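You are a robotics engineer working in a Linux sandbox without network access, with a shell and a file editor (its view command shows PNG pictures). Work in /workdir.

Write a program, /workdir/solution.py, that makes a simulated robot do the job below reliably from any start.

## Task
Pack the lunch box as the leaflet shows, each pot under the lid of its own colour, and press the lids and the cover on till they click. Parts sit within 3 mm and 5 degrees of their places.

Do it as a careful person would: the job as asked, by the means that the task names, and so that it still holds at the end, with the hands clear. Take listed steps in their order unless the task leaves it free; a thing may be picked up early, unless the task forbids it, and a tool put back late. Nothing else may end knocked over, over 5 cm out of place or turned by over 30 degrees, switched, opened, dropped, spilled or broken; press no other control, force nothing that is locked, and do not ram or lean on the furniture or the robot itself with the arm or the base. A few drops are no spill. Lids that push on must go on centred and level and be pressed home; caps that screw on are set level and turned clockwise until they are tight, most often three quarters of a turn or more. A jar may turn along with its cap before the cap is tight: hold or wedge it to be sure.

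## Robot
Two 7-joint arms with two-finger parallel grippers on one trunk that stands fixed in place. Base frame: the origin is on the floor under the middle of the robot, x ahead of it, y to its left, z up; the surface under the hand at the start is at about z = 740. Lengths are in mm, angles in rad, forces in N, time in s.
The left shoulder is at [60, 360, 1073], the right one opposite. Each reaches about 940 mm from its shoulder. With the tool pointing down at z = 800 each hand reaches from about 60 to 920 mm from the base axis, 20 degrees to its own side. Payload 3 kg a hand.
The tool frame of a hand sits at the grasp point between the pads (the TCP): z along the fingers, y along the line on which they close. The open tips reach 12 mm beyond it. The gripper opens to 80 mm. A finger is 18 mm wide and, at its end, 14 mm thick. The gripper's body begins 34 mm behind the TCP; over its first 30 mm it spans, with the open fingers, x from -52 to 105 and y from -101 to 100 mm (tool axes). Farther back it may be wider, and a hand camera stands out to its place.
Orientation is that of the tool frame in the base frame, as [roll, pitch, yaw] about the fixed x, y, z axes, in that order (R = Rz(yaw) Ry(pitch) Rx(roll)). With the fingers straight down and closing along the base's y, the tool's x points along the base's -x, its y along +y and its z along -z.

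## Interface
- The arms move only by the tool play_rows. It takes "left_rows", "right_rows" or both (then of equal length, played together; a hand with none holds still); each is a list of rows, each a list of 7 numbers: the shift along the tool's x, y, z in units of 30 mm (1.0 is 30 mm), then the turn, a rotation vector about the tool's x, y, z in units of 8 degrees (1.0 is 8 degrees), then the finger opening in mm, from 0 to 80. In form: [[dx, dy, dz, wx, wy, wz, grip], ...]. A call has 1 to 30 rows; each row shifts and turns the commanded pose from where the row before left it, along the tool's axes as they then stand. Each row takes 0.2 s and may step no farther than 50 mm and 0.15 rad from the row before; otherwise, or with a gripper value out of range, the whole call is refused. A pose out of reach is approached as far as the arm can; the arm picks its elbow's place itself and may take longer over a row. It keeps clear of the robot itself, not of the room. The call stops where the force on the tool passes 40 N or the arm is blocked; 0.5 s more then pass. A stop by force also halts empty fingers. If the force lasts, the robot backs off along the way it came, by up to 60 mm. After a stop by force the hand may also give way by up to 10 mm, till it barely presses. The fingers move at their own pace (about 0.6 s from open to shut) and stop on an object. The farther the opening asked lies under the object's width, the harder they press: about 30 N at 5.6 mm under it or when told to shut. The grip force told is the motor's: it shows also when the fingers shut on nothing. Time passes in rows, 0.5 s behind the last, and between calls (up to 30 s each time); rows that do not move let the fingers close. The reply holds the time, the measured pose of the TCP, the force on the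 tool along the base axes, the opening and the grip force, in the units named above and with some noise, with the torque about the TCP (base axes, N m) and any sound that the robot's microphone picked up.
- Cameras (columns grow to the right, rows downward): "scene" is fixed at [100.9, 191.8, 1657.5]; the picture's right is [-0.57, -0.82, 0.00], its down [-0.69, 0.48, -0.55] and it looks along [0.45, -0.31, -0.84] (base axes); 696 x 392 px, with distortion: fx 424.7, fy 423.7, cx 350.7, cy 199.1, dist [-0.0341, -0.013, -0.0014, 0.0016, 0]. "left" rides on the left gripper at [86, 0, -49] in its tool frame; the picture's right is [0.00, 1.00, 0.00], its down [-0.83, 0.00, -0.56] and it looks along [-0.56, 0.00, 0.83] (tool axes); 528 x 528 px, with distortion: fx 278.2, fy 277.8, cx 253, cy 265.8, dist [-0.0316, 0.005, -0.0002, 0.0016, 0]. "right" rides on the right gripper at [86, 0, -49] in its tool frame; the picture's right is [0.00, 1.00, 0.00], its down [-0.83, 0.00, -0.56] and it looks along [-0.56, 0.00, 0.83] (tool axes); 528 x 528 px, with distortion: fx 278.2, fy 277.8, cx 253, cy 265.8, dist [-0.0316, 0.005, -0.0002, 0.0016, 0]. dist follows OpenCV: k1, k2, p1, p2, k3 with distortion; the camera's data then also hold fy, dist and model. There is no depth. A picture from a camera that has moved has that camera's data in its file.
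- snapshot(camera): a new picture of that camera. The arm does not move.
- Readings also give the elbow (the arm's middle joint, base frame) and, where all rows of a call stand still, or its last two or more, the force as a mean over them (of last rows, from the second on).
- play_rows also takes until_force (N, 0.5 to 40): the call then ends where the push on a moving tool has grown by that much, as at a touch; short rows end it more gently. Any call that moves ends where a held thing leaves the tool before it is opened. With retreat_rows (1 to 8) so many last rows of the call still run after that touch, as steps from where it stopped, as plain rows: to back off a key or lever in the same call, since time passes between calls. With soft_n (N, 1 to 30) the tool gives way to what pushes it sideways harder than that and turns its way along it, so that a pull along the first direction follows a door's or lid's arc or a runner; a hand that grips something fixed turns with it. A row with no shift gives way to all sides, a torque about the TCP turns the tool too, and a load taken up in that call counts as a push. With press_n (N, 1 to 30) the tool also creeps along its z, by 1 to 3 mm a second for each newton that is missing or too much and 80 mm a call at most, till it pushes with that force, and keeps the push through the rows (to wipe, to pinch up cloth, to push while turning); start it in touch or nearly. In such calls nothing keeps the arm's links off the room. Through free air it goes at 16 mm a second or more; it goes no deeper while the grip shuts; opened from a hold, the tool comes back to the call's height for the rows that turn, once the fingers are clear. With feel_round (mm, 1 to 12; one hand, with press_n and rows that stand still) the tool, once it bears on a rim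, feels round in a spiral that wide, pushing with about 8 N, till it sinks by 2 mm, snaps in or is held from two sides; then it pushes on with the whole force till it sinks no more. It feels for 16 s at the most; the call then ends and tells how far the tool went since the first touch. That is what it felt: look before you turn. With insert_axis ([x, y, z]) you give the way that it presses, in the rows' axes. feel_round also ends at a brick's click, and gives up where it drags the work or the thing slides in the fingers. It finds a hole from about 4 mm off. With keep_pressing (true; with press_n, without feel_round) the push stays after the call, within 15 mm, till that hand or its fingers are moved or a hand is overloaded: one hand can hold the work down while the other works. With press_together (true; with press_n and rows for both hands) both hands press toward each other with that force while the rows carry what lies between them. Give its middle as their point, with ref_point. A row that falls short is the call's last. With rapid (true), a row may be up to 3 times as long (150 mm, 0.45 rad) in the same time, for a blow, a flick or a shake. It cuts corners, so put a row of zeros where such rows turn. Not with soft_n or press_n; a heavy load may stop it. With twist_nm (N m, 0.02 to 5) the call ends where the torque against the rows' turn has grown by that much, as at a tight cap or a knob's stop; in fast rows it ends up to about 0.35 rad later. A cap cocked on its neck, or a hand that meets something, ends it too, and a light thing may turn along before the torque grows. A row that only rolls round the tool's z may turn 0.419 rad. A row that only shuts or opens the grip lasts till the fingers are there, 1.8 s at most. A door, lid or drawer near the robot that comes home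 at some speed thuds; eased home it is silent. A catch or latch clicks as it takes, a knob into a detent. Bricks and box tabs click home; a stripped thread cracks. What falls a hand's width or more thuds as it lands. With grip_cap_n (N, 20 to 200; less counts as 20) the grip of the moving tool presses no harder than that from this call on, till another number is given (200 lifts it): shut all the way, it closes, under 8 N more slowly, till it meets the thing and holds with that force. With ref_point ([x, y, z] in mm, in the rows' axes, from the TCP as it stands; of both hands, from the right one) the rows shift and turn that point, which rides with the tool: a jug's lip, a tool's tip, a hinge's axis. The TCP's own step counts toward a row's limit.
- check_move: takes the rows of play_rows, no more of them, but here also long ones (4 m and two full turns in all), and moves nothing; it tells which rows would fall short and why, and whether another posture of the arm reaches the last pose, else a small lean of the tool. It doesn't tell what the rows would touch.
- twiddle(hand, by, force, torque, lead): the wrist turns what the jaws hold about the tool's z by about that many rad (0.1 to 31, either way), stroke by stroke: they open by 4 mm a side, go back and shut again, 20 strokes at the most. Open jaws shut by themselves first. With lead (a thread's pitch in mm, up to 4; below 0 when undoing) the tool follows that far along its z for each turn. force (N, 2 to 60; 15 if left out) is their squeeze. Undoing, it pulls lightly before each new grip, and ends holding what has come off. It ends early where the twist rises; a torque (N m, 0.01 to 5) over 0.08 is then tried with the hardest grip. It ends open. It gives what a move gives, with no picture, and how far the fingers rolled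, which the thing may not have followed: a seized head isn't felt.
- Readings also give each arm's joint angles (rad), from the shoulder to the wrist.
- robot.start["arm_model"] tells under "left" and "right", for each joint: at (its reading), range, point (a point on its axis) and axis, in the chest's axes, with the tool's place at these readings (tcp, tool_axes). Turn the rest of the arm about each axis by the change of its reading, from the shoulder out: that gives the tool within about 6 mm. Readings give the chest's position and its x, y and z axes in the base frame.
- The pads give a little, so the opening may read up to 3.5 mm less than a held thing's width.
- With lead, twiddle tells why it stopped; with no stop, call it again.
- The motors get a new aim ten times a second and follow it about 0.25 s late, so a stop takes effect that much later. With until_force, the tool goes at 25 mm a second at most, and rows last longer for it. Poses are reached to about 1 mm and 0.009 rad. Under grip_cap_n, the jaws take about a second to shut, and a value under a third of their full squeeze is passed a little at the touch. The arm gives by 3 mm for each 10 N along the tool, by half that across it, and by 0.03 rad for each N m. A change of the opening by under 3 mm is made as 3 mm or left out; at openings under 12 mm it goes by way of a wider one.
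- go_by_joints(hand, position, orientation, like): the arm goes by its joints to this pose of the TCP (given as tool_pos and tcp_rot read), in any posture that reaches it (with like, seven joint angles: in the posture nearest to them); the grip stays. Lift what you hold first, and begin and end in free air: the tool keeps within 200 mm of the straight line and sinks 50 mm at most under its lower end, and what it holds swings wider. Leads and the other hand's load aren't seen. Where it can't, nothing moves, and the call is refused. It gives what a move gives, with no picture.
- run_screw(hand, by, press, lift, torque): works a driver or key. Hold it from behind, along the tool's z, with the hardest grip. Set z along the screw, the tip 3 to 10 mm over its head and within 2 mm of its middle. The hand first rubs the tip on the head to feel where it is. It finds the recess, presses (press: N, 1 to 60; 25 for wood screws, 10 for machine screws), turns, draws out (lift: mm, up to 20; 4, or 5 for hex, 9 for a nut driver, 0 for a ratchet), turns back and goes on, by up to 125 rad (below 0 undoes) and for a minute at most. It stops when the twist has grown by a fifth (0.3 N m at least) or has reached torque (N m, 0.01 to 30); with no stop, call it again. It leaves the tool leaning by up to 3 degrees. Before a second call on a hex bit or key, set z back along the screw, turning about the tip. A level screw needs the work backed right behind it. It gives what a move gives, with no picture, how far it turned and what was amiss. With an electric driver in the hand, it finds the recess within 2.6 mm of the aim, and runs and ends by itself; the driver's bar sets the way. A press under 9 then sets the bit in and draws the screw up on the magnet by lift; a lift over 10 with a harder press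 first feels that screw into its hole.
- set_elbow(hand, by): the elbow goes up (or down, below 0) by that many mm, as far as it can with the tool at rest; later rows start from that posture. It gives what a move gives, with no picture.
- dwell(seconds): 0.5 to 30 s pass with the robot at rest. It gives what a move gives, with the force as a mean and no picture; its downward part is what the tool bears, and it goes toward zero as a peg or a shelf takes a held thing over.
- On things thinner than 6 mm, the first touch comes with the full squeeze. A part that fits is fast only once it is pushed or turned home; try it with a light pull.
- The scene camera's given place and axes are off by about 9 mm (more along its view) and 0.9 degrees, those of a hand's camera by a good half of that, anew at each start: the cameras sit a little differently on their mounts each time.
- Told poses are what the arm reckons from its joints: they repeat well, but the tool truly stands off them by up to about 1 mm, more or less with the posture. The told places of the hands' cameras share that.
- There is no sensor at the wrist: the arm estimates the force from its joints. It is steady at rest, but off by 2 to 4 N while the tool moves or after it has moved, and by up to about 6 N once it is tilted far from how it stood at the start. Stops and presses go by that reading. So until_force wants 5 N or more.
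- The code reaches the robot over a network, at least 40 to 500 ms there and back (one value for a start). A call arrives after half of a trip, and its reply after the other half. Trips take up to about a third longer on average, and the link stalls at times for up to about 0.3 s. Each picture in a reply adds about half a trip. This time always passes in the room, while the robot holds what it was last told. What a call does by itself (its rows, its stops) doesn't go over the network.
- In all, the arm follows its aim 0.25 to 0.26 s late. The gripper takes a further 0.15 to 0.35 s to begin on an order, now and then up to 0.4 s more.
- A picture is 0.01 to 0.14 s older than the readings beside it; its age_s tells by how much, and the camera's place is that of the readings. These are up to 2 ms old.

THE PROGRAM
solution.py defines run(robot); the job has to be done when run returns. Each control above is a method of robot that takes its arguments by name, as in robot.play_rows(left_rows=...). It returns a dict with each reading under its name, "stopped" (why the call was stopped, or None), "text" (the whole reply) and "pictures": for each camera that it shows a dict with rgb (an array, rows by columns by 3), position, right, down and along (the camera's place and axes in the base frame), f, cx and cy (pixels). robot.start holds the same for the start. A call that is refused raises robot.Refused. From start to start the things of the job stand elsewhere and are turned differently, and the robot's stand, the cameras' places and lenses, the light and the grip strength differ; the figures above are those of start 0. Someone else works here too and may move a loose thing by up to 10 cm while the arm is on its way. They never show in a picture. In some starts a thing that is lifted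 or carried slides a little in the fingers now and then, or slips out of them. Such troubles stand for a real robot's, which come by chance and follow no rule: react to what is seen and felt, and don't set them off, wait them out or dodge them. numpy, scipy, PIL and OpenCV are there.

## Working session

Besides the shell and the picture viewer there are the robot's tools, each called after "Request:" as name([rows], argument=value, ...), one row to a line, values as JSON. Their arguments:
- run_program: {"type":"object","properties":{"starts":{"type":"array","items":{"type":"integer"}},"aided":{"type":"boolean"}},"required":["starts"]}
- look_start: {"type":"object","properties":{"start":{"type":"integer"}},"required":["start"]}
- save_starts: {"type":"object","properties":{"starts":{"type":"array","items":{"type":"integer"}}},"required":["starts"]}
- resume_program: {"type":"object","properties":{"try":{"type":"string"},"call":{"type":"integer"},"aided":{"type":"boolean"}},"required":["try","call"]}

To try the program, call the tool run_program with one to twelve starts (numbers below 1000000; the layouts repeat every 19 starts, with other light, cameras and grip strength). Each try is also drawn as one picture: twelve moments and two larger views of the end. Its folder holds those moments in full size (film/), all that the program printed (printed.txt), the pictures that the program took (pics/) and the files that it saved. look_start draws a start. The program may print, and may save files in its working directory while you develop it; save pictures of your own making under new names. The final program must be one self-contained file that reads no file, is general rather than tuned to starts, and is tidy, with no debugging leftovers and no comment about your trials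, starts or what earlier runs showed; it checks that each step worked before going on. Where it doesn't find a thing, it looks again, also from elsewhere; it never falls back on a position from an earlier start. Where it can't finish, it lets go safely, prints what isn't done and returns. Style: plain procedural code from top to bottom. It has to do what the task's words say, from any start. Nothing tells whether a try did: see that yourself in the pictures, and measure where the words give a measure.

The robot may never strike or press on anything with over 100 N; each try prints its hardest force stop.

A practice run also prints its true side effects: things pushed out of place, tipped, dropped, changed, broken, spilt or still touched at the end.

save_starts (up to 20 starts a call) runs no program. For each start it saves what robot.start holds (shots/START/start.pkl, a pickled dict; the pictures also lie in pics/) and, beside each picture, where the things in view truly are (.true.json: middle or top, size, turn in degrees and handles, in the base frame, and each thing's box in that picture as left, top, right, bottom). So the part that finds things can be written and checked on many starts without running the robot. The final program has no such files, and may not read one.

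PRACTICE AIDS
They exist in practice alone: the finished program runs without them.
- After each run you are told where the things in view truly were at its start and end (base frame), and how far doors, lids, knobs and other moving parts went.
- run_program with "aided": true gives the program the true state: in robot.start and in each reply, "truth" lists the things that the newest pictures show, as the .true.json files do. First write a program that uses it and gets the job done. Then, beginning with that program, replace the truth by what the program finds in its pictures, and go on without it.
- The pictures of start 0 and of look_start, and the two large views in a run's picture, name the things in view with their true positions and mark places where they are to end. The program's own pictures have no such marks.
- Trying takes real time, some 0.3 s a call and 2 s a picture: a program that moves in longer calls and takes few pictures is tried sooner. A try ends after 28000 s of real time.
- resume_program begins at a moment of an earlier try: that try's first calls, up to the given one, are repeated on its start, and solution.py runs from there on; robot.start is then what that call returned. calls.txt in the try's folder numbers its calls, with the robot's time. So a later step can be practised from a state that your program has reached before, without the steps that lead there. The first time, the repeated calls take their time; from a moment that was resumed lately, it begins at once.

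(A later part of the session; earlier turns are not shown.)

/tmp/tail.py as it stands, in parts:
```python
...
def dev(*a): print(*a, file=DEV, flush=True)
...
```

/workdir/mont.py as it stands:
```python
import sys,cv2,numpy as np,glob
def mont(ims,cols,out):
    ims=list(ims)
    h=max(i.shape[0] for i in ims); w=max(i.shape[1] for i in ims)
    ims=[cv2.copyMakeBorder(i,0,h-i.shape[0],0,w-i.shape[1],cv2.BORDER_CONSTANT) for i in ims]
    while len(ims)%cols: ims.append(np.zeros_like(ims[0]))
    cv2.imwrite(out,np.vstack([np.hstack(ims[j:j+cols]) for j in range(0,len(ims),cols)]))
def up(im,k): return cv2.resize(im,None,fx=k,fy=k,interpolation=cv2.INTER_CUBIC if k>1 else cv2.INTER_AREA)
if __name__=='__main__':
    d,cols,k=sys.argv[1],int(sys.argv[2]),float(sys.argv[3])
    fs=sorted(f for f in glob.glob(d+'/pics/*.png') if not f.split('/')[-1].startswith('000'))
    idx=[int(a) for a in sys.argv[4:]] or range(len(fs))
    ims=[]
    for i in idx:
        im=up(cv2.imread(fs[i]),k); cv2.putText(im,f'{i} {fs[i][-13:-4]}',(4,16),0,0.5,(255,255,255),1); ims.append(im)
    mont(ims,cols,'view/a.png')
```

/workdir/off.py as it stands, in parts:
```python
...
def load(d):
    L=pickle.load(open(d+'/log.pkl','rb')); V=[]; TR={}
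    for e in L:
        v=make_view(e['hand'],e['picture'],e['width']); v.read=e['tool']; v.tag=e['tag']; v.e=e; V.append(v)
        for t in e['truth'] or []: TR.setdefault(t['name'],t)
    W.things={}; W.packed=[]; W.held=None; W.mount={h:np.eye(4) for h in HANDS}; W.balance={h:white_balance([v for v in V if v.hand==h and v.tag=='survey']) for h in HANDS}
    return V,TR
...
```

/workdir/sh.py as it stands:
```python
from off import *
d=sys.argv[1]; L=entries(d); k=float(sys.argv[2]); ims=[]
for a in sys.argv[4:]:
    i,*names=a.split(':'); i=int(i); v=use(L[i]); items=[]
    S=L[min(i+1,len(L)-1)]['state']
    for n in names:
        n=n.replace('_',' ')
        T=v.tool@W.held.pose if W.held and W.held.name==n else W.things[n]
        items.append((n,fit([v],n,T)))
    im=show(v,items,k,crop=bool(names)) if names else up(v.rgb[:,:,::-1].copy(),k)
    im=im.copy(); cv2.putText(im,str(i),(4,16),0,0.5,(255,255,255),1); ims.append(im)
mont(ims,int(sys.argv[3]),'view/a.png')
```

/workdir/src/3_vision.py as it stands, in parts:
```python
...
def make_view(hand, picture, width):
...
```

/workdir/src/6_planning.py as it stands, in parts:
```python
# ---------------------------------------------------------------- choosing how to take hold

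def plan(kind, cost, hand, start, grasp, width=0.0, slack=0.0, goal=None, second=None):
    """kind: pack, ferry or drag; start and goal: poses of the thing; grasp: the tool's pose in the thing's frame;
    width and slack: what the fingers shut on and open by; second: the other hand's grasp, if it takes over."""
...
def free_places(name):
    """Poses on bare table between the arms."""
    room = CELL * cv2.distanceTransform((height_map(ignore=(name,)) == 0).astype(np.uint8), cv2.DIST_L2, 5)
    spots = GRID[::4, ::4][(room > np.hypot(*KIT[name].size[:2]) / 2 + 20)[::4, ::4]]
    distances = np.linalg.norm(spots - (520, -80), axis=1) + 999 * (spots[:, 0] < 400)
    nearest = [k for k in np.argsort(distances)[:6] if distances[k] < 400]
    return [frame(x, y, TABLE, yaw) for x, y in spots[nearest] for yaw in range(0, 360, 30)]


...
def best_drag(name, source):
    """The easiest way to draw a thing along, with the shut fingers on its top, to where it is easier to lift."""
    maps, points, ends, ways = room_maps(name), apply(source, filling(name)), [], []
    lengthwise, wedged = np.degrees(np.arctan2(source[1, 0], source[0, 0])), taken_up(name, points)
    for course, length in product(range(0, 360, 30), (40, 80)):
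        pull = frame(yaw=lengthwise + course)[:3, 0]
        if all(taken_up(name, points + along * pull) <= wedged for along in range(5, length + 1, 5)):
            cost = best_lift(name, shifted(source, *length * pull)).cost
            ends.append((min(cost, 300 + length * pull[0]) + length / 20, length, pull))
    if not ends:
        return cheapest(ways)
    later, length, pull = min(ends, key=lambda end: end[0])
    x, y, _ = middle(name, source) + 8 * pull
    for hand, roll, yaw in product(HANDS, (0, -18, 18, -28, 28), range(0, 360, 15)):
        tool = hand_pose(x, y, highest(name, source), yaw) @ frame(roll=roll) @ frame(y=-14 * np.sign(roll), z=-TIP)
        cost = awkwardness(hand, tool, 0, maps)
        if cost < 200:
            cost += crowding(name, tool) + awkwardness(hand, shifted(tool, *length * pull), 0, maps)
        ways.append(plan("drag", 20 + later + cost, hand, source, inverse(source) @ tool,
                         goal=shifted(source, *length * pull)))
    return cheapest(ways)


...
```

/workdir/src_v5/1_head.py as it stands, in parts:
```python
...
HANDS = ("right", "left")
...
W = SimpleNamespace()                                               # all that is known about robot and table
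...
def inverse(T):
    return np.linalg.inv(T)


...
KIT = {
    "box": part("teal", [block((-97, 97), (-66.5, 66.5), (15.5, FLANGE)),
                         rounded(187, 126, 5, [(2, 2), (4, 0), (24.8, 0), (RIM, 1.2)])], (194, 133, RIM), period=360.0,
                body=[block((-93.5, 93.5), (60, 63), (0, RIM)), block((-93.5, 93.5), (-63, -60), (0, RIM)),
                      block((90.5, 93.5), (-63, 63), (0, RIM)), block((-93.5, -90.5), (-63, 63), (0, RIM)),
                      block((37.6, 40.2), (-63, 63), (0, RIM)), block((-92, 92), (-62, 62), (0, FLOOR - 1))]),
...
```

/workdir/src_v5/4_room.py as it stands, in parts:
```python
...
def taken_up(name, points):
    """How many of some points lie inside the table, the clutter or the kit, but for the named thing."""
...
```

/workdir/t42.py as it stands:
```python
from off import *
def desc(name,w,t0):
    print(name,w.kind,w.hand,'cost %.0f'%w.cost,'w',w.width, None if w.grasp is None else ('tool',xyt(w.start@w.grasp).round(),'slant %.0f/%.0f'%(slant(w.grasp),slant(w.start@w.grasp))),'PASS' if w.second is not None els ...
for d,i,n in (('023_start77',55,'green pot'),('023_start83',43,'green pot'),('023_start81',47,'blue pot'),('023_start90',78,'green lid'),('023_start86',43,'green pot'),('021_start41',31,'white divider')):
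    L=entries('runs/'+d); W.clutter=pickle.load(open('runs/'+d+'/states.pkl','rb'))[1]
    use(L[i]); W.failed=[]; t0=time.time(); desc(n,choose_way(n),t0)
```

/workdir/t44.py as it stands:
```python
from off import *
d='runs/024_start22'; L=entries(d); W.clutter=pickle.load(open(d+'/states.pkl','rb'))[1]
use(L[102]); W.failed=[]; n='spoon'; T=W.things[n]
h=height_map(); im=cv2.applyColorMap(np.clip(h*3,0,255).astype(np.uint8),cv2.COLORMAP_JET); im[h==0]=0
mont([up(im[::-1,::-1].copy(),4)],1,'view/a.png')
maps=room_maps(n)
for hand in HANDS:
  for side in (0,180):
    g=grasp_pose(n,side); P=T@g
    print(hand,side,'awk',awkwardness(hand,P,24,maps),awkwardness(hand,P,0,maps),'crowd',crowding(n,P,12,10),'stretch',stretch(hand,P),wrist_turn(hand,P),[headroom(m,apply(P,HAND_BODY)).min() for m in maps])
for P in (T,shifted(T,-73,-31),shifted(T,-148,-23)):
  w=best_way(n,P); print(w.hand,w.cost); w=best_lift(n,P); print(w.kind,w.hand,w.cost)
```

```bash
cd /workdir && grep -n -v -E 'circle|PIC' runs/024_start32/dev.txt | sed -n '/DROP white/,/TAKE orange/p' | cut -c1-200 | sed 's/stops so far: [0-9]*, the hardest at 40 N//; s/the force on the tool changed by as much as was asked.*/TOUCH/' | head -64; python3 sh.py runs/024_start32 1 3 23 31 41
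```

```text
76:DROP white divider 6 14
77:  [74] sight_seat>travel>move r n=9 pos [ 640.7 -258.9  841.9] F [-0.8  0.5 -1.1] w 28.6 0.0
78:  [75] pack>rise>move r n=6 pos [ 640.3 -259.3  882.2] F [ 1.3 -1.3 -2.8] w 0.0 27.6
103:FOUND white divider pics 22-30 [ 631. -300.  742. -110.] err [ 0.6 -0.9  0. ] tilt 90/90  7s
104:TAKE white divider right ferry cost 150 slant 90/0 w 32 [ 631. -300.  742. -110.] 
105:  [100] approach>travel>move r n=19 pos [ 641.7 -313.   841.8] F [ 0.5 -0.1 -1.2] w 39.5 0.0
106:  [101] approach>travel>move r n=3 pos [ 641.1 -312.7  784.2] F [-0.4 -0.7 -2.1] w 39.5 0.1
108:SPOT white divider True 0.96/201 change [ 1.1  0.   0.3 -0. ] err [ 1.6 -0.3  0. ] tilt 90/90
109:  [103] take>line_up>move r n=3 pos [ 642.1 -312.1  770.4] F [-1.9 -0.7 -0.7] w 39.5 0.1
110:  [104] deliver>take>line_up r n=4 pos [ 642.2 -312.   760.1] F [-0.4  0.4 -0.4] w 39.5 0.1
111:  [105] deliver>take>line_up r n=4 pos [ 642.5 -311.4  760. ] F [ 0.4  0.5 -1.3] w 39.5 0.1
112:  [106] deliver>take>lower r n=3 pos [ 643.1 -310.9  752.6] F [-0.9  0.2 -0.4] w 39.5 0.1
113:  [107] take>shut_on>set_grip r n=3 pos [ 643.2 -311.3  752.7] F [-1.2 -1.2 -2.4] w 36.7 0.1  stopped in row 1 (right hand): the force on the tool passed its li
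114:  [108] deliver>take>set_grip r n=3 pos [ 643.1 -311.2  752.7] F [-1.3 -1.1 -2.2] w 39.5 0.0 
115:  [109] deliver>take>move r n=7 pos [ 641.3 -310.7  783.4] F [ 1.5  0.3 -3.5] w 39.5 0.0 
140:FOUND white divider pics 32-40 [ 631. -301.  742. -124.] err [ 0.3 -0.5  0. ] tilt 90/90  8s
141:TAKE white divider right ferry cost 230 slant 90/0 w 32 [ 631. -301.  742. -124.] 
142:  [134] approach>travel>move r n=19 pos [ 641.3 -311.9  842.2] F [-0.1 -2.3 -0.6] w 39.5 0.1 
143:  [135] approach>travel>move r n=3 pos [ 640.9 -311.4  784.1] F [ 2.4 -0.3  0.7] w 39.5 0.1 
145:SPOT white divider True 0.96/204 change [0.9 0.  0.2 0. ] err [1.1 0.  0. ] tilt 90/90
146:  [137] take>line_up>move r n=3 pos [ 642.1 -311.1  769.8] F [ 0.9 -1.2 -1.3] w 39.5 0.1 
147:  [138] deliver>take>line_up r n=4 pos [ 642.1 -311.1  759.7] F [ 0.5  0.6 -0.5] w 39.5 0.1 
148:  [139] deliver>take>lower r n=3 pos [ 642.1 -311.2  752.5] F [ 1.  -1.8  0.5] w 39.5 0.0 
149:  [140] take>shut_on>set_grip r n=3 pos [ 642.  -311.3  752.5] F [ 1.  -1.8  0.5] w 31.2 34.7 
150:  [141] deliver>rise>move r n=7 pos [ 641.6 -310.9  776.4] F [ 0.5 -1.6 -1.7] w 31.2 35.4 
151:  [142] set_aside>travel>move r n=3 pos [ 642.2 -310.7  810.9] F [ 0.3 -0.9 -1.2] w 31.2 34.7 
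152:  [143] set_aside>travel>move r n=10 pos [ 412.8 -441.8  811.2] F [ 0.7 -1.3 -1.1] w 31.2 35.0 
153:  [144] set_aside>travel>move r n=3 pos [ 412.3 -442.3  773.2] F [-0.1 -1.  -3.1] w 31.2 34.8 
154:  [145] set_aside>line_up>move r n=2 pos [ 412.3 -442.3  775.2] F [-1.3 -1.2 -2. ] w 31.2 35.2 
155:  [146] deliver>set_aside>line_up r n=4 pos [ 413.  -442.7  764.7] F [ 0.9 -0.2 -0.2] w 31.2 34.4 
156:  [147] deliver>set_aside>lower r n=8 pos [ 412.8 -442.8  754.3] F [ 1.  -0.8 -0.8] w 31.2 34.8 
157:  [148] set_aside>let_go>set_grip r n=3 pos [ 412.8 -442.7  754.4] F [ 0.9 -0.8 -0.6] w 42.1 0.1 
158:  [149] let_go>rise>move r n=6 pos [ 412.6 -442.8  773. ] F [ 0.7 -1.2 -1.5] w 42.1 0.1 
184:FOUND white divider pics 42-50 [ 405. -430.  742. -144.] err [ 0.7 -0.6  0. ] tilt 90/90  6s
185:TAKE white divider right pack cost 76 slant 90/0 w 32 [ 405. -430.  742. -144.] PASS
186:  [175] approach>travel>move r n=19 pos [ 366.5 -469.7  842.4] F [-0.1 -0.6 -1.2] w 40.0 0.0 
187:  [176] approach>travel>move r n=3 pos [ 366.4 -470.3  785.6] F [ 0.3 -1.1  0.4] w 40.0 0.0 
189:SPOT white divider True 0.81/139 change [ 3.2  0.   0.2 -0. ] err [3.6 0.9 0. ] tilt 90/90
190:  [178] take>line_up>move r n=3 pos [ 369.9 -468.6  770.8] F [ 1.   0.3 -2.7] w 40.0 0.1 
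191:  [179] deliver>take>line_up r n=4 pos [ 369.4 -468.6  760.8] F [ 0.6 -0.9 -2. ] w 40.0 0.0 
192:  [180] deliver>take>lower r n=4 pos [ 369.8 -468.4  752.5] F [-0.1  0.4 -0.1] w 40.0 0.1  stopped in row 4 (right hand): the force on the tool changed by as mu
193:  [181] take>shut_on>set_grip r n=3 pos [ 369.8 -468.4  752.5] F [-0.3  0.2 -0.5] w 30.7 34.8 
194:  [182] deliver>rise>move r n=7 pos [ 369.3 -468.3  776. ] F [-0.5  0.4 -1.4] w 30.7 35.2 
195:  [183] hand_over>travel>move r n=4 pos [ 370.2 -468.5  861.1] F [ 0.8  1.6 -2. ] w 30.7 35.4 
196:  [184] hand_over>travel>move r n=19 pos [ 534.  -178.6  861.5] F [ 0.2 -0.1 -0.5] w 30.7 35.1 
197:  [185] hand_over>travel>move l n=15 pos [ 463.5  178.3 1018.7] F [ 0.3  1.2 -0.1] w 28.3 0.2 
198:  [186] hand_over>travel>move l n=6 pos [463.5 178.8 898.9] F [-0.5  0.9  3. ] w 28.3 0.1 
199:  [187] hand_over>hand_over>move r n=8 pos [534.   -8.8 861.5] F [ 0.4 -2.9  0.6] w 30.7 35.0 
200:  [188] hand_over>hand_over>move l n=11 pos [474.6  30.  917.4] F [ 0.4 -1.3  1.8] w 28.3 0.0 
201:  [189] hand_over>hand_over>move l n=12 pos [464.9   9.  898.9] F [ 1.9 -1.3  2.4] w 28.3 0.0 
202:  [190] hand_over>shut_on>set_grip l n=3 pos [465.1   8.9 899.4] F [ 2.2 -3.5  3.5] w 3.4 35.5 
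203:  [191] hand_over>hand_over>set_grip r n=3 pos [533.5  -9.3 861.5] F [ 0.2 -3.  -2.7] w 46.8 0.1 
204:  [192] hand_over>hand_over>move r n=14 pos [ 534.2 -179.4  861.5] F [ 0.4 -0.3 -2.4] w 46.8 0.0 
205:  [193] hand_over>hand_over>move l n=8 pos [463.6 179.2 899.1] F [0.5 0.  1.2] w 3.4 35.3 
206:  [194] take_turn>park>move r n=28 pos [ 380.9 -601.3 1020.8] F [ 0.9  0.2 -0.6] w 46.8 0.0 
207:HANDED True
208:  [195] set_aside>travel>move l n=17 pos [ 483.5 -297.1  896.5] F [-0.3  0.9  2.5] w 3.4 35.6 
209:  [196] set_aside>travel>move l n=6 pos [ 495.9 -315.8  870.6] F [-0.5  0.   0.6] w 3.4 35.2 
211:HOLD white divider [-3.3 -0.1 -0.  -0.2] 0.97/98 err [ 0.8 -1.9 -0.1] tilt 0/0
212:  [198] set_aside>line_up>move l n=15 pos [ 495.8 -315.9  870.7] F [-0.5 -0.3  0.8] w 3.4 34.9 
213:  [199] deliver>set_aside>lower l n=30 pos [ 495.8 -315.4  825.7] F [ 0.8 -1.6  2.3] w 3.4 35.2 
214:  [200] deliver>set_aside>lower l n=30 pos [ 494.3 -313.   782.6] F [-1.2  0.4  3.2] w 3.4 35.0 
215:  [201] deliver>set_aside>lower l n=7 pos [ 493.6 -311.9  772. ] F [-0.3  0.   2. ] w 3.4 35.4 
216:  [202] set_aside>let_go>set_grip l n=3 pos [ 493.6 -311.9  772.1] F [-0.2  0.1  2.2] w 14.3 0.1 
```

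View /workdir/view/a.png

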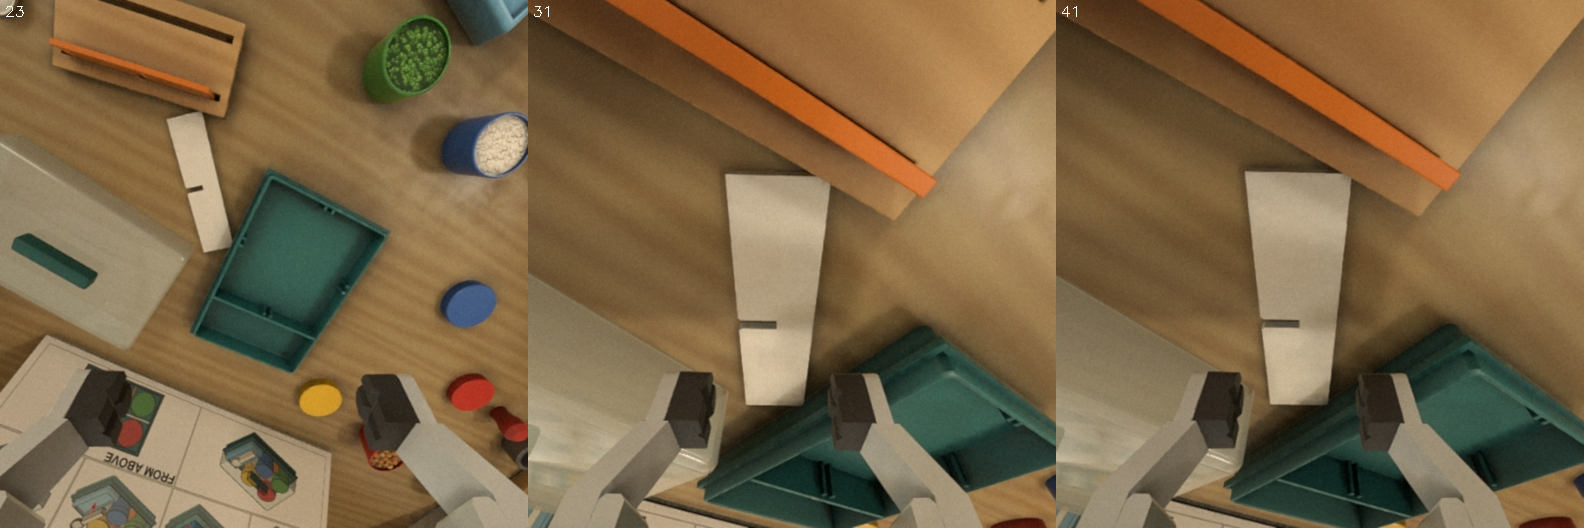

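```bash
cd /workdir && python3 - <<'E'
p='src/6_planning.py'; s=open(p).read()
s=s.replace('''    """Poses on bare table between the arms."""''','''    """Poses on bare table between the arms; a spoon lies so that either wrist can take it from either end."""
    yaws = (-30, 0, 30, 150, 180, 210) if KIT[name].period == 360 else range(0, 360, 30)''')
s=s.replace("for x, y in spots[nearest] for yaw in range(0, 360, 30)]","for x, y in spots[nearest] for yaw in yaws]")
s=s.replace('''        if all(taken_up(name, points + along * pull) <= wedged for along in range(5, length + 1, 5)):
''','''        if (source[0, 3] + length * pull[0] > min(NEAR, source[0, 3])
                and all(taken_up(name, points + along * pull) <= wedged for along in range(5, length + 1, 5))):
''')
s=s.replace("999 * (spots[:, 0] < 400)","999 * (spots[:, 0] < NEAR)")
s=s.replace('''# ---------------------------------------------------------------- choosing how to take hold
''','''# ---------------------------------------------------------------- choosing how to take hold

NEAR = 400.0                                                         # nothing is put closer to the table's edge
''').replace('''table's edge

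def plan''','''table's edge


def plan''')
open(p,'w').write(s)
E
sed -i 's/^mont.*//' t44.py; python3 t44.py | tail -6; python3 t42.py; ls shots | tr '\n' ' '; ls shots/1 shots/1/pics 2>/dev/null; ls runs | sed 's/.*start//' | awk '{print $1%19}' | sort -n | uniq -c | tr '\n' ' '
```

```text
right inf
ferry right 73.02784111448065
right inf
ferry right 55.686673611358344
right inf
ferry right 60.839329491630316
green pot ferry right cost 157 w 42 ('tool', array([635., -56., 792.,  74.]), 'slant 90/0')  0.6s
green pot ferry right cost 46 w 49 ('tool', array([706.,  18., 769., 179.]), 'slant 50/40')  0.5s
blue pot ferry left cost 17 w 49 ('tool', array([626., -25., 789.,  -7.]), 'slant 30/31')  0.8s
green lid ferry left cost 0 w 55.5 ('tool', array([ 559., -105.,  803.,  -85.]), 'slant 0/0')  0.8s
green pot ferry left cost 60 w 49 ('tool', array([ 541., -167.,  760.,  -93.]), 'slant 180/0') PASS 0.7s
white divider drag right cost 98 w 0.0 ('tool', array([ 504., -238.,  756.,   60.]), 'slant 90/0')  0.4s
0 1 10 11 12 13 14 15 16 17 18 2 3 4 5 6 7 8 9 shots/1:
pics
start.pkl

shots/1/pics:
000_left.json
000_left.png
000_left.true.json
000_right.json
000_right.png
000_right.true.json
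000_scene.json
000_scene.png
000_scene.true.json
      4 0       4 1       4 2       7 3       3 4       3 5       2 6       3 7      17 8       3 9       2 10       3 11       2 12       4 13       2 14       1 15       1 16       1 17       3 18 
```

```bash
cd /workdir && cat > t45.py <<'E'
from off import *
import os,re
seen={}
for d in sorted(glob.glob('runs/*'),reverse=True):
    k=int(d.split('start')[1]); 
    if k%19 not in seen and os.path.exists(d+'/log.pkl') and int(d[5:8])>=10: seen[k%19]=d
print(sorted(seen))
ims=[]
for k in sorted(seen):
    L=pickle.load(open(seen[k]+'/log.pkl','rb'))
    best=None
    for e in L[:9]:
        v=make_view(e['hand'],e['picture'],e['width']); W.mount={h:np.eye(4) for h in HANDS}
        if e['hand']=='right' and abs(v.tool[1,3]+170)<30: best=v
    im=best.rgb[:330,:,::-1].copy(); im=cv2.resize(im,None,fx=0.75,fy=0.75,interpolation=cv2.INTER_AREA); cv2.putText(im,seen[k][5:],(4,240),0,0.5,(255,255,255),1); ims.append(im); del L
mont(ims,4,'view/a.png')
E
python3 t45.py
```

```text
[0, 1, 2, 3, 4, 5, 6, 7, 8, 9, 10, 11, 12, 13, 14, 15, 16, 17, 18]
```

View /workdir/view/a.png

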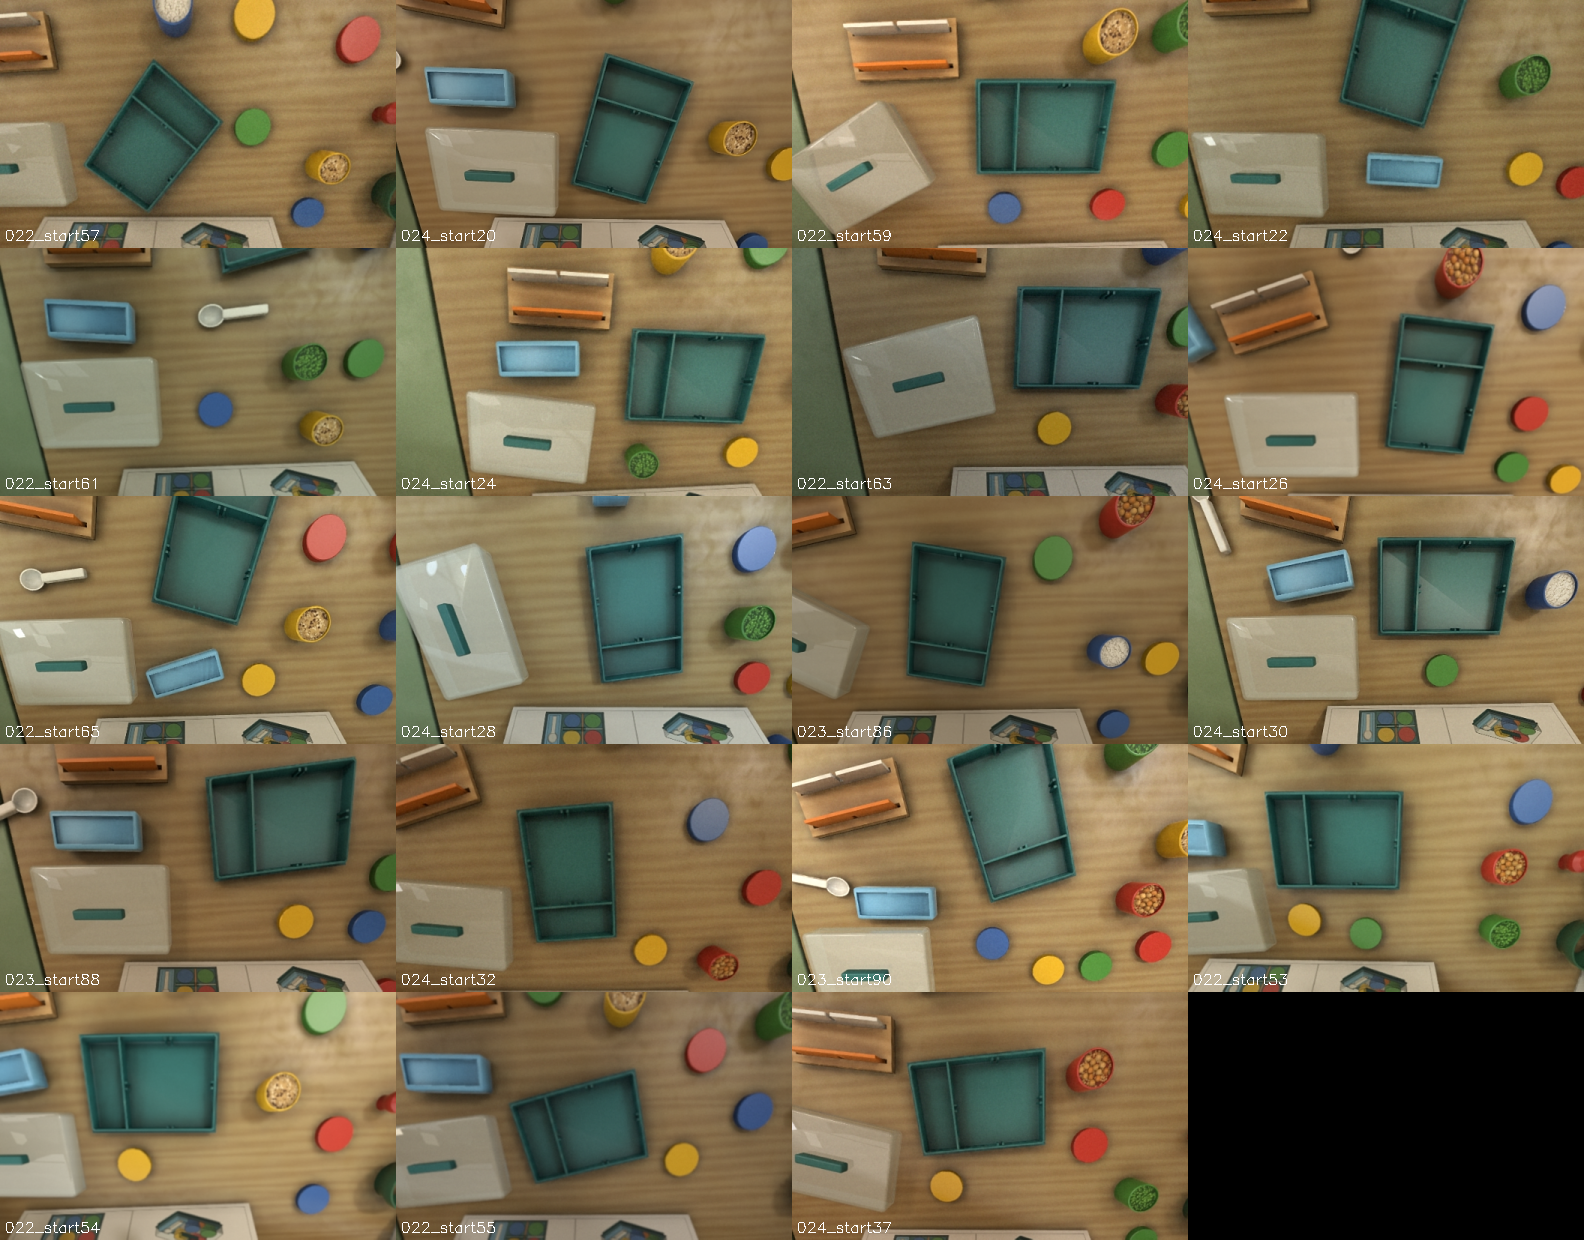

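```bash
cd /workdir && sed -i 's/im=best.rgb\[:330,:,::-1\].copy(); im=cv2.resize(im,None,fx=0.75,fy=0.75,interpolation=cv2.INTER_AREA)/im=best.rgb[270:500,:,::-1].copy()/; s/(4,240)/(4,16)/; s/mont(ims,4/mont(ims,3/' t45.py && python3 t45.py
```

```text
[0, 1, 2, 3, 4, 5, 6, 7, 8, 9, 10, 11, 12, 13, 14, 15, 16, 17, 18]
```

View /workdir/view/a.png

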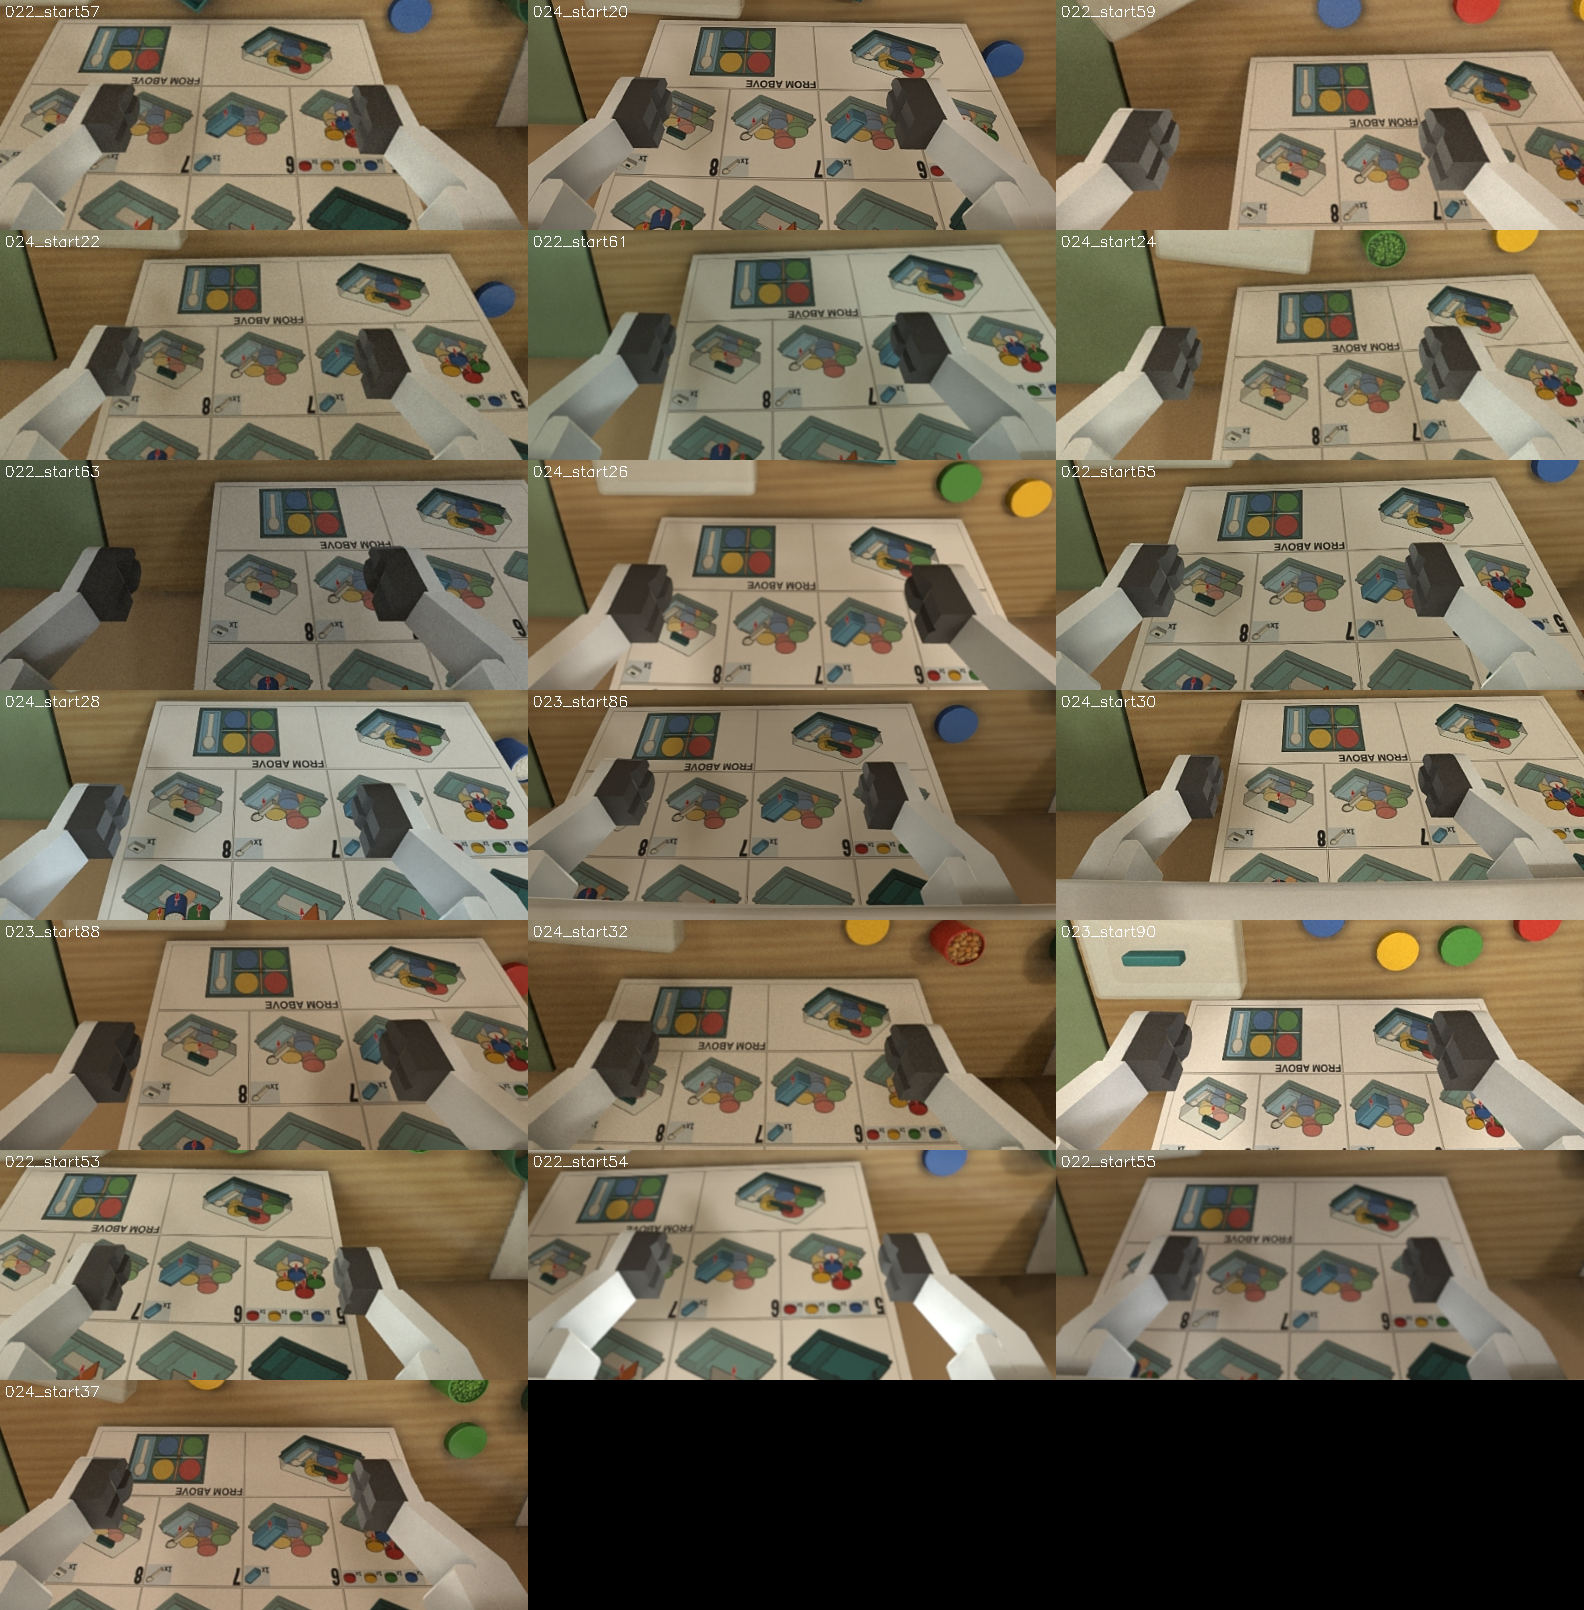

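```bash
cd /workdir && cat > t46.py <<'E'
from off import *
import re
rows=[]
for d in sorted(glob.glob('runs/02[24]_*')):
    S=pickle.load(open(d+'/states.pkl','rb'))[0]; txt=open(d+'/dev.txt').read()
    calls={int(m.group(1)):(m.group(2),m.group(3),np.array(m.group(4).split(),float)) for m in re.finditer(r'^  \[(\d+)\] (\S+) ([lr]) n=\d+ pos \[(.*?)\]',txt,re.M)}
    def err(n):
        s=S[n]; tag,h,pos=calls[n]; H=s['held']; T=s['aim'][H.hand].copy(); T[:3,3]=pos-s['reading_offset'][H.hand]
        P=T@H.pose; e=inverse(s['things']['box']@KIT[H.name].seat)@P; return e[:3,3]
    for n,(tag,h,pos) in calls.items():
        if tag=='fasten>press>lower' and S[n]['held'] and 'lid' in S[n]['held'].name and n+1 in calls and 'centre' in calls[n+1][0]:
            m=n+1
            while m+1 in calls and 'centre' in calls[m+1][0]: m+=1
            if S[m]['held'] is None: continue
            rows.append(np.r_[np.hypot(*err(n-1)[:2]),np.hypot(*err(n)[:2]),err(n)[2],np.hypot(*err(m)[:2]),m-n])
R=np.array(rows); print(len(R)); print(np.percentile(R,[10,50,75,90,97,100],axis=0))
E
python3 t46.py; for d in runs/02[24]_*; do grep FINAL $d/dev.txt; done | cut -c1-150; grep -c 'tidy>centre>rise\|centre>rise' runs/02[24]_*/dev.txt | tr '\n' ' '
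```

```text
76
[[ 0.24  0.59 -1.83  0.15  5.  ]
 [ 0.79  1.18 -0.62  0.35  6.  ]
 [ 1.42  1.55 -0.05  0.5   6.  ]
 [ 1.82  2.    0.19  0.69  7.5 ]
 [ 2.52  2.87  0.41  0.76  8.  ]
 [ 2.85  4.94  1.37  0.79 10.  ]]
FINAL wd 0.4/0/-0 od 0.4/0/-0 rp 1.1/0 yp 1.3/0 gp 1.7/0 bp 1.8/0 rl 1.1/0 yl 1.3/0 gl 1.7/0 bl 1.8/0 ip 0.2/0/-0 ss 0.2/1/-0 cc 0.0/1/-0
FINAL wd 1.0/0/-0 od 0.8/0/-0 rp 0.4/0 yp 1.7/0 gp 0.6/0 bp 1.5/0 rl 0.4/0 yl 1.7/0 gl 0.6/0 bl 1.5/0 ip 0.8/0/-0 ss 0.8/1/-0 cc 0.0/1/-0
FINAL wd 0.4/0/0 od 0.6/0/0 rp 0.9/0 yp 0.3/0 gp 2.2/0 bp 0.5/0 rl 0.9/0 yl 0.3/0 gl 2.2/0 bl 0.5/0 ip 0.4/0/0 ss 0.4/1/0 cc 0.0/1/0
FINAL wd 0.6/0/0 od 0.6/0/0 rp 1.2/0 yp 0.7/0 gp 0.6/0 bp 1.1/0 rl 1.2/0 yl 0.7/0 gl 0.6/0 bl 1.1/0 ip 1.0/0/0 ss 2.3/1/0 cc 0.0/1/0
FINAL wd 0.6/0/0 od 1.2/0/0 rp 1.7/0 yp 1.2/0 gp 1.3/0 bp 1.1/0 rl 1.7/0 yl 1.2/0 gl 1.3/0 bl 1.1/0 ip 0.9/0/0 ss 1.9/1/-1 cc 0.0/1/0
FINAL wd 0.7/0/-0 od 0.7/0/-0 rp 2.7/0 yp 0.7/0 gp 1.2/0 bp 1.2/0 rl 2.7/0 yl 0.7/0 gl 1.2/0 bl 1.2/0 ip 1.0/0/-0 ss 1.9/1/-0 cc 0.0/1/-0
FINAL wd 0.5/0/0 od 0.8/0/-1 rp 1.4/0 yp 1.3/0 gp 2.6/0 bp 1.3/0 rl 1.4/0 yl 1.3/0 gl 2.6/0 bl 1.3/0 ip 1.5/0/0 ss 0.7/1/-1 cc 0.0/1/0
FINAL wd 0.4/0/0 od 0.6/0/0 rp 2.2/0 yp 1.2/0 gp 1.1/0 bp 2.1/0 rl 2.2/0 yl 1.2/0 gl 1.1/0 bl 2.1/0 ip 0.4/0/0 ss 1.0/1/-1 cc 0.0/1/0
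FINAL wd 0.5/0/0 od 0.5/0/0 rp 1.9/0 yp 0.1/0 gp 1.7/0 bp 0.5/0 rl 1.9/0 yl 0.1/0 gl 1.7/0 bl 0.5/0 ip 1.2/0/0 ss 0.7/1/0 cc 0.0/1/0
FINAL wd 0.6/0/-0 od 0.6/0/-0 rp 1.3/0 yp 1.1/0 gp 1.7/0 bp 1.1/0 rl 1.3/0 yl 1.1/0 gl 1.7/0 bl 1.1/0 ip 1.7/0/-1 ss 1.0/1/-0 cc 0.0/1/-0
FINAL wd 0.6/0/0 od 1.2/0/0 rp 1.2/0 yp 1.2/0 gp 1.1/0 bp 0.6/0 rl 1.2/0 yl 1.2/0 gl 1.1/0 bl 0.6/0 ip 0.4/0/0 ss 1.4/1/0 cc 0.0/1/0
FINAL wd 0.5/0/-0 od 0.5/0/-0 rp 0.8/0 yp 1.0/0 gp 0.7/0 bp 1.7/0 rl 0.8/0 yl 1.0/0 gl 0.7/0 bl 1.7/0 ip 2.0/0/-0 ss 0.8/1/-0 cc 0.0/1/-0
FINAL wd 103.9/-18/13/T90 od 312.1/0/5 rp 349.9/-4 yp 185.8/-4 gp 265.6/-4 bp 291.7/-4 rl 509.3/-37 yl 302.8/-37 gl 392.5/-37 bl 299.7/-37 ip 247.6/-4
FINAL wd 0.9/0/-0 od 0.5/0/-0 rp 0.7/0 yp 1.5/0 gp 1.7/0 bp 1.2/0 rl 0.7/0 yl 1.5/0 gl 1.7/0 bl 1.2/0 ip 1.1/0/-0 ss 0.1/0/-0 cc 0.0/1/-0
FINAL wd 0.5/0/-0 od 0.5/0/-0 rp 0.8/0 yp 1.3/0 gp 1.4/0 bp 0.9/0 rl 0.8/0 yl 1.3/0 gl 1.4/0 bl 0.9/0 ip 1.1/0/1 ss 0.9/0/1 cc 0.0/1/-0
FINAL wd 0.6/0/0 od 0.5/0/0 rp 0.7/0 yp 0.9/0 gp 1.1/0 bp 1.4/0 rl 0.7/0 yl 0.9/0 gl 1.1/0 bl 1.4/0 ip 1.1/0/-1 ss 0.9/0/0 cc 0.0/1/0
FINAL wd 1.2/0/-0 od 1.3/0/-0 rp 1.2/0 yp 0.6/0 gp 0.6/0 bp 1.2/0 rl 1.2/0 yl 0.6/0 gl 0.6/0 bl 1.2/0 ip 0.4/0/-0 ss 0.8/0/-0 cc 0.0/1/-0
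FINAL wd 0.4/0/0 od 0.4/0/0 rp 0.4/0 yp 1.0/0 gp 1.0/0 bp 1.1/0 rl 0.4/0 yl 1.0/0 gl 1.0/0 bl 1.1/0 ip 0.6/0/0 ss 2.0/0/0 cc 0.0/1/0
FINAL wd 0.8/0/0 od 0.8/0/0 rp 0.8/0 yp 0.5/0 gp 1.1/0 bp 0.8/0 rl 0.8/0 yl 0.5/0 gl 1.1/0 bl 0.8/0 ip 0.4/0/0 ss 0.7/0/0 cc 0.0/1/0
FINAL wd 1.0/0/0 od 1.0/0/0 rp 0.3/0 yp 0.7/0 gp 1.2/0 bp 1.1/0 rl 0.3/0 yl 0.7/0 gl 1.2/0 bl 1.1/0 ip 0.6/0/0 ss 1.4/0/0 cc 0.0/1/0
runs/022_start22/dev.txt:4 runs/022_start32/dev.txt:4 runs/022_start49/dev.txt:7 runs/022_start53/dev.txt:5 runs/022_start54/dev.txt:5 runs/022_start55/dev.txt:6 runs/022_start57/dev.txt:5 runs/022_start59/dev.txt:5 runs/022_start60/dev.txt:4 runs/022_start61/dev.txt:5 runs/022_start63/dev.txt:4 runs/022_start65/dev.txt:6 runs/024_start20/dev.txt:0 runs/024_start22/dev.txt:6 runs/024_start24/dev.txt:5 runs/024_start26/dev.txt:5 runs/024_start28/dev.txt:7 runs/024_start30/dev.txt:5 runs/024_start32/dev.txt:7 runs/024_start37/dev.txt:7 
```

```bash
cd /workdir && sed -i '/^ *dev(/d' src/7_handling.py && sed -i 's/\binspect(/examine(/' src/5_looking.py && cat > lint.py <<'E'
import ast,sys,glob,builtins
src=''.join(open(f).read() for f in sorted(glob.glob('src/[0-9]_*.py'))); tree=ast.parse(src)
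top={}
for n in tree.body:
    if isinstance(n,(ast.FunctionDef,ast.ClassDef)): top[n.name]=n
    elif isinstance(n,ast.Assign):
        for t in n.targets:
            for m in ast.walk(t):
                if isinstance(m,ast.Name) and isinstance(m.ctx,ast.Store): top[m.id]=n
    elif isinstance(n,(ast.Import,ast.ImportFrom)):
        for a in n.names: top[a.asname or a.name]=n
used={m.id for m in ast.walk(tree) if isinstance(m,ast.Name) and isinstance(m.ctx,ast.Load)}
print('unused',[k for k in top if k not in used])
for n in tree.body:
    if isinstance(n,ast.FunctionDef):
        loc={m.id for m in ast.walk(n) if isinstance(m,ast.Name) and isinstance(m.ctx,ast.Store)}|{m.arg for m in ast.walk(n) if isinstance(m,ast.arg)}
        ld={m.id for m in ast.walk(n) if isinstance(m,ast.Name) and isinstance(m.ctx,ast.Load)}
        sh=[k for k in loc if k in top or hasattr(builtins,k) and k!='_']; un=[k for k in loc if k not in ld and k!='_']
        und=[k for k in ld if k not in loc and k not in top and not hasattr(builtins,k) and k not in {m.name for m in ast.walk(n) if isinstance(m,(ast.FunctionDef,ast.ExceptHandler))}]
        if sh or un or und: print(n.name,'shadows',sh,'unused',un,'undefined',und)
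print('long',[i for i,l in enumerate(src.split('\n')) if len(l)>120])
E
python3 lint.py; grep -n 'W\.[a-z_]*' -o -h src/*.py | sed 's/.*://' | sort | uniq -c | tr '\n' ' '
```

```text
unused []
turned shadows ['stretch'] unused [] undefined []
part shadows ['hold', 'outline', 'fit'] unused [] undefined []
way_in shadows ['play'] unused [] undefined []
spokes shadows ['stretch'] unused [] undefined []
wrist_turn shadows ['middle'] unused [] undefined []
line_up shadows ['within'] unused [] undefined []
project shadows ['depth'] unused [] undefined []
outline shadows ['run'] unused [] undefined []
sightings shadows ['centre'] unused [] undefined []
long []
     20 W.aim       2 W.balance       4 W.clutter       6 W.failed       9 W.grip       9 W.hand      57 W.held       3 W.homes       5 W.mount      17 W.packed       3 W.reading_offset       9 W.reply       3 W.robot       4 W.snapped      53 W.things 
```

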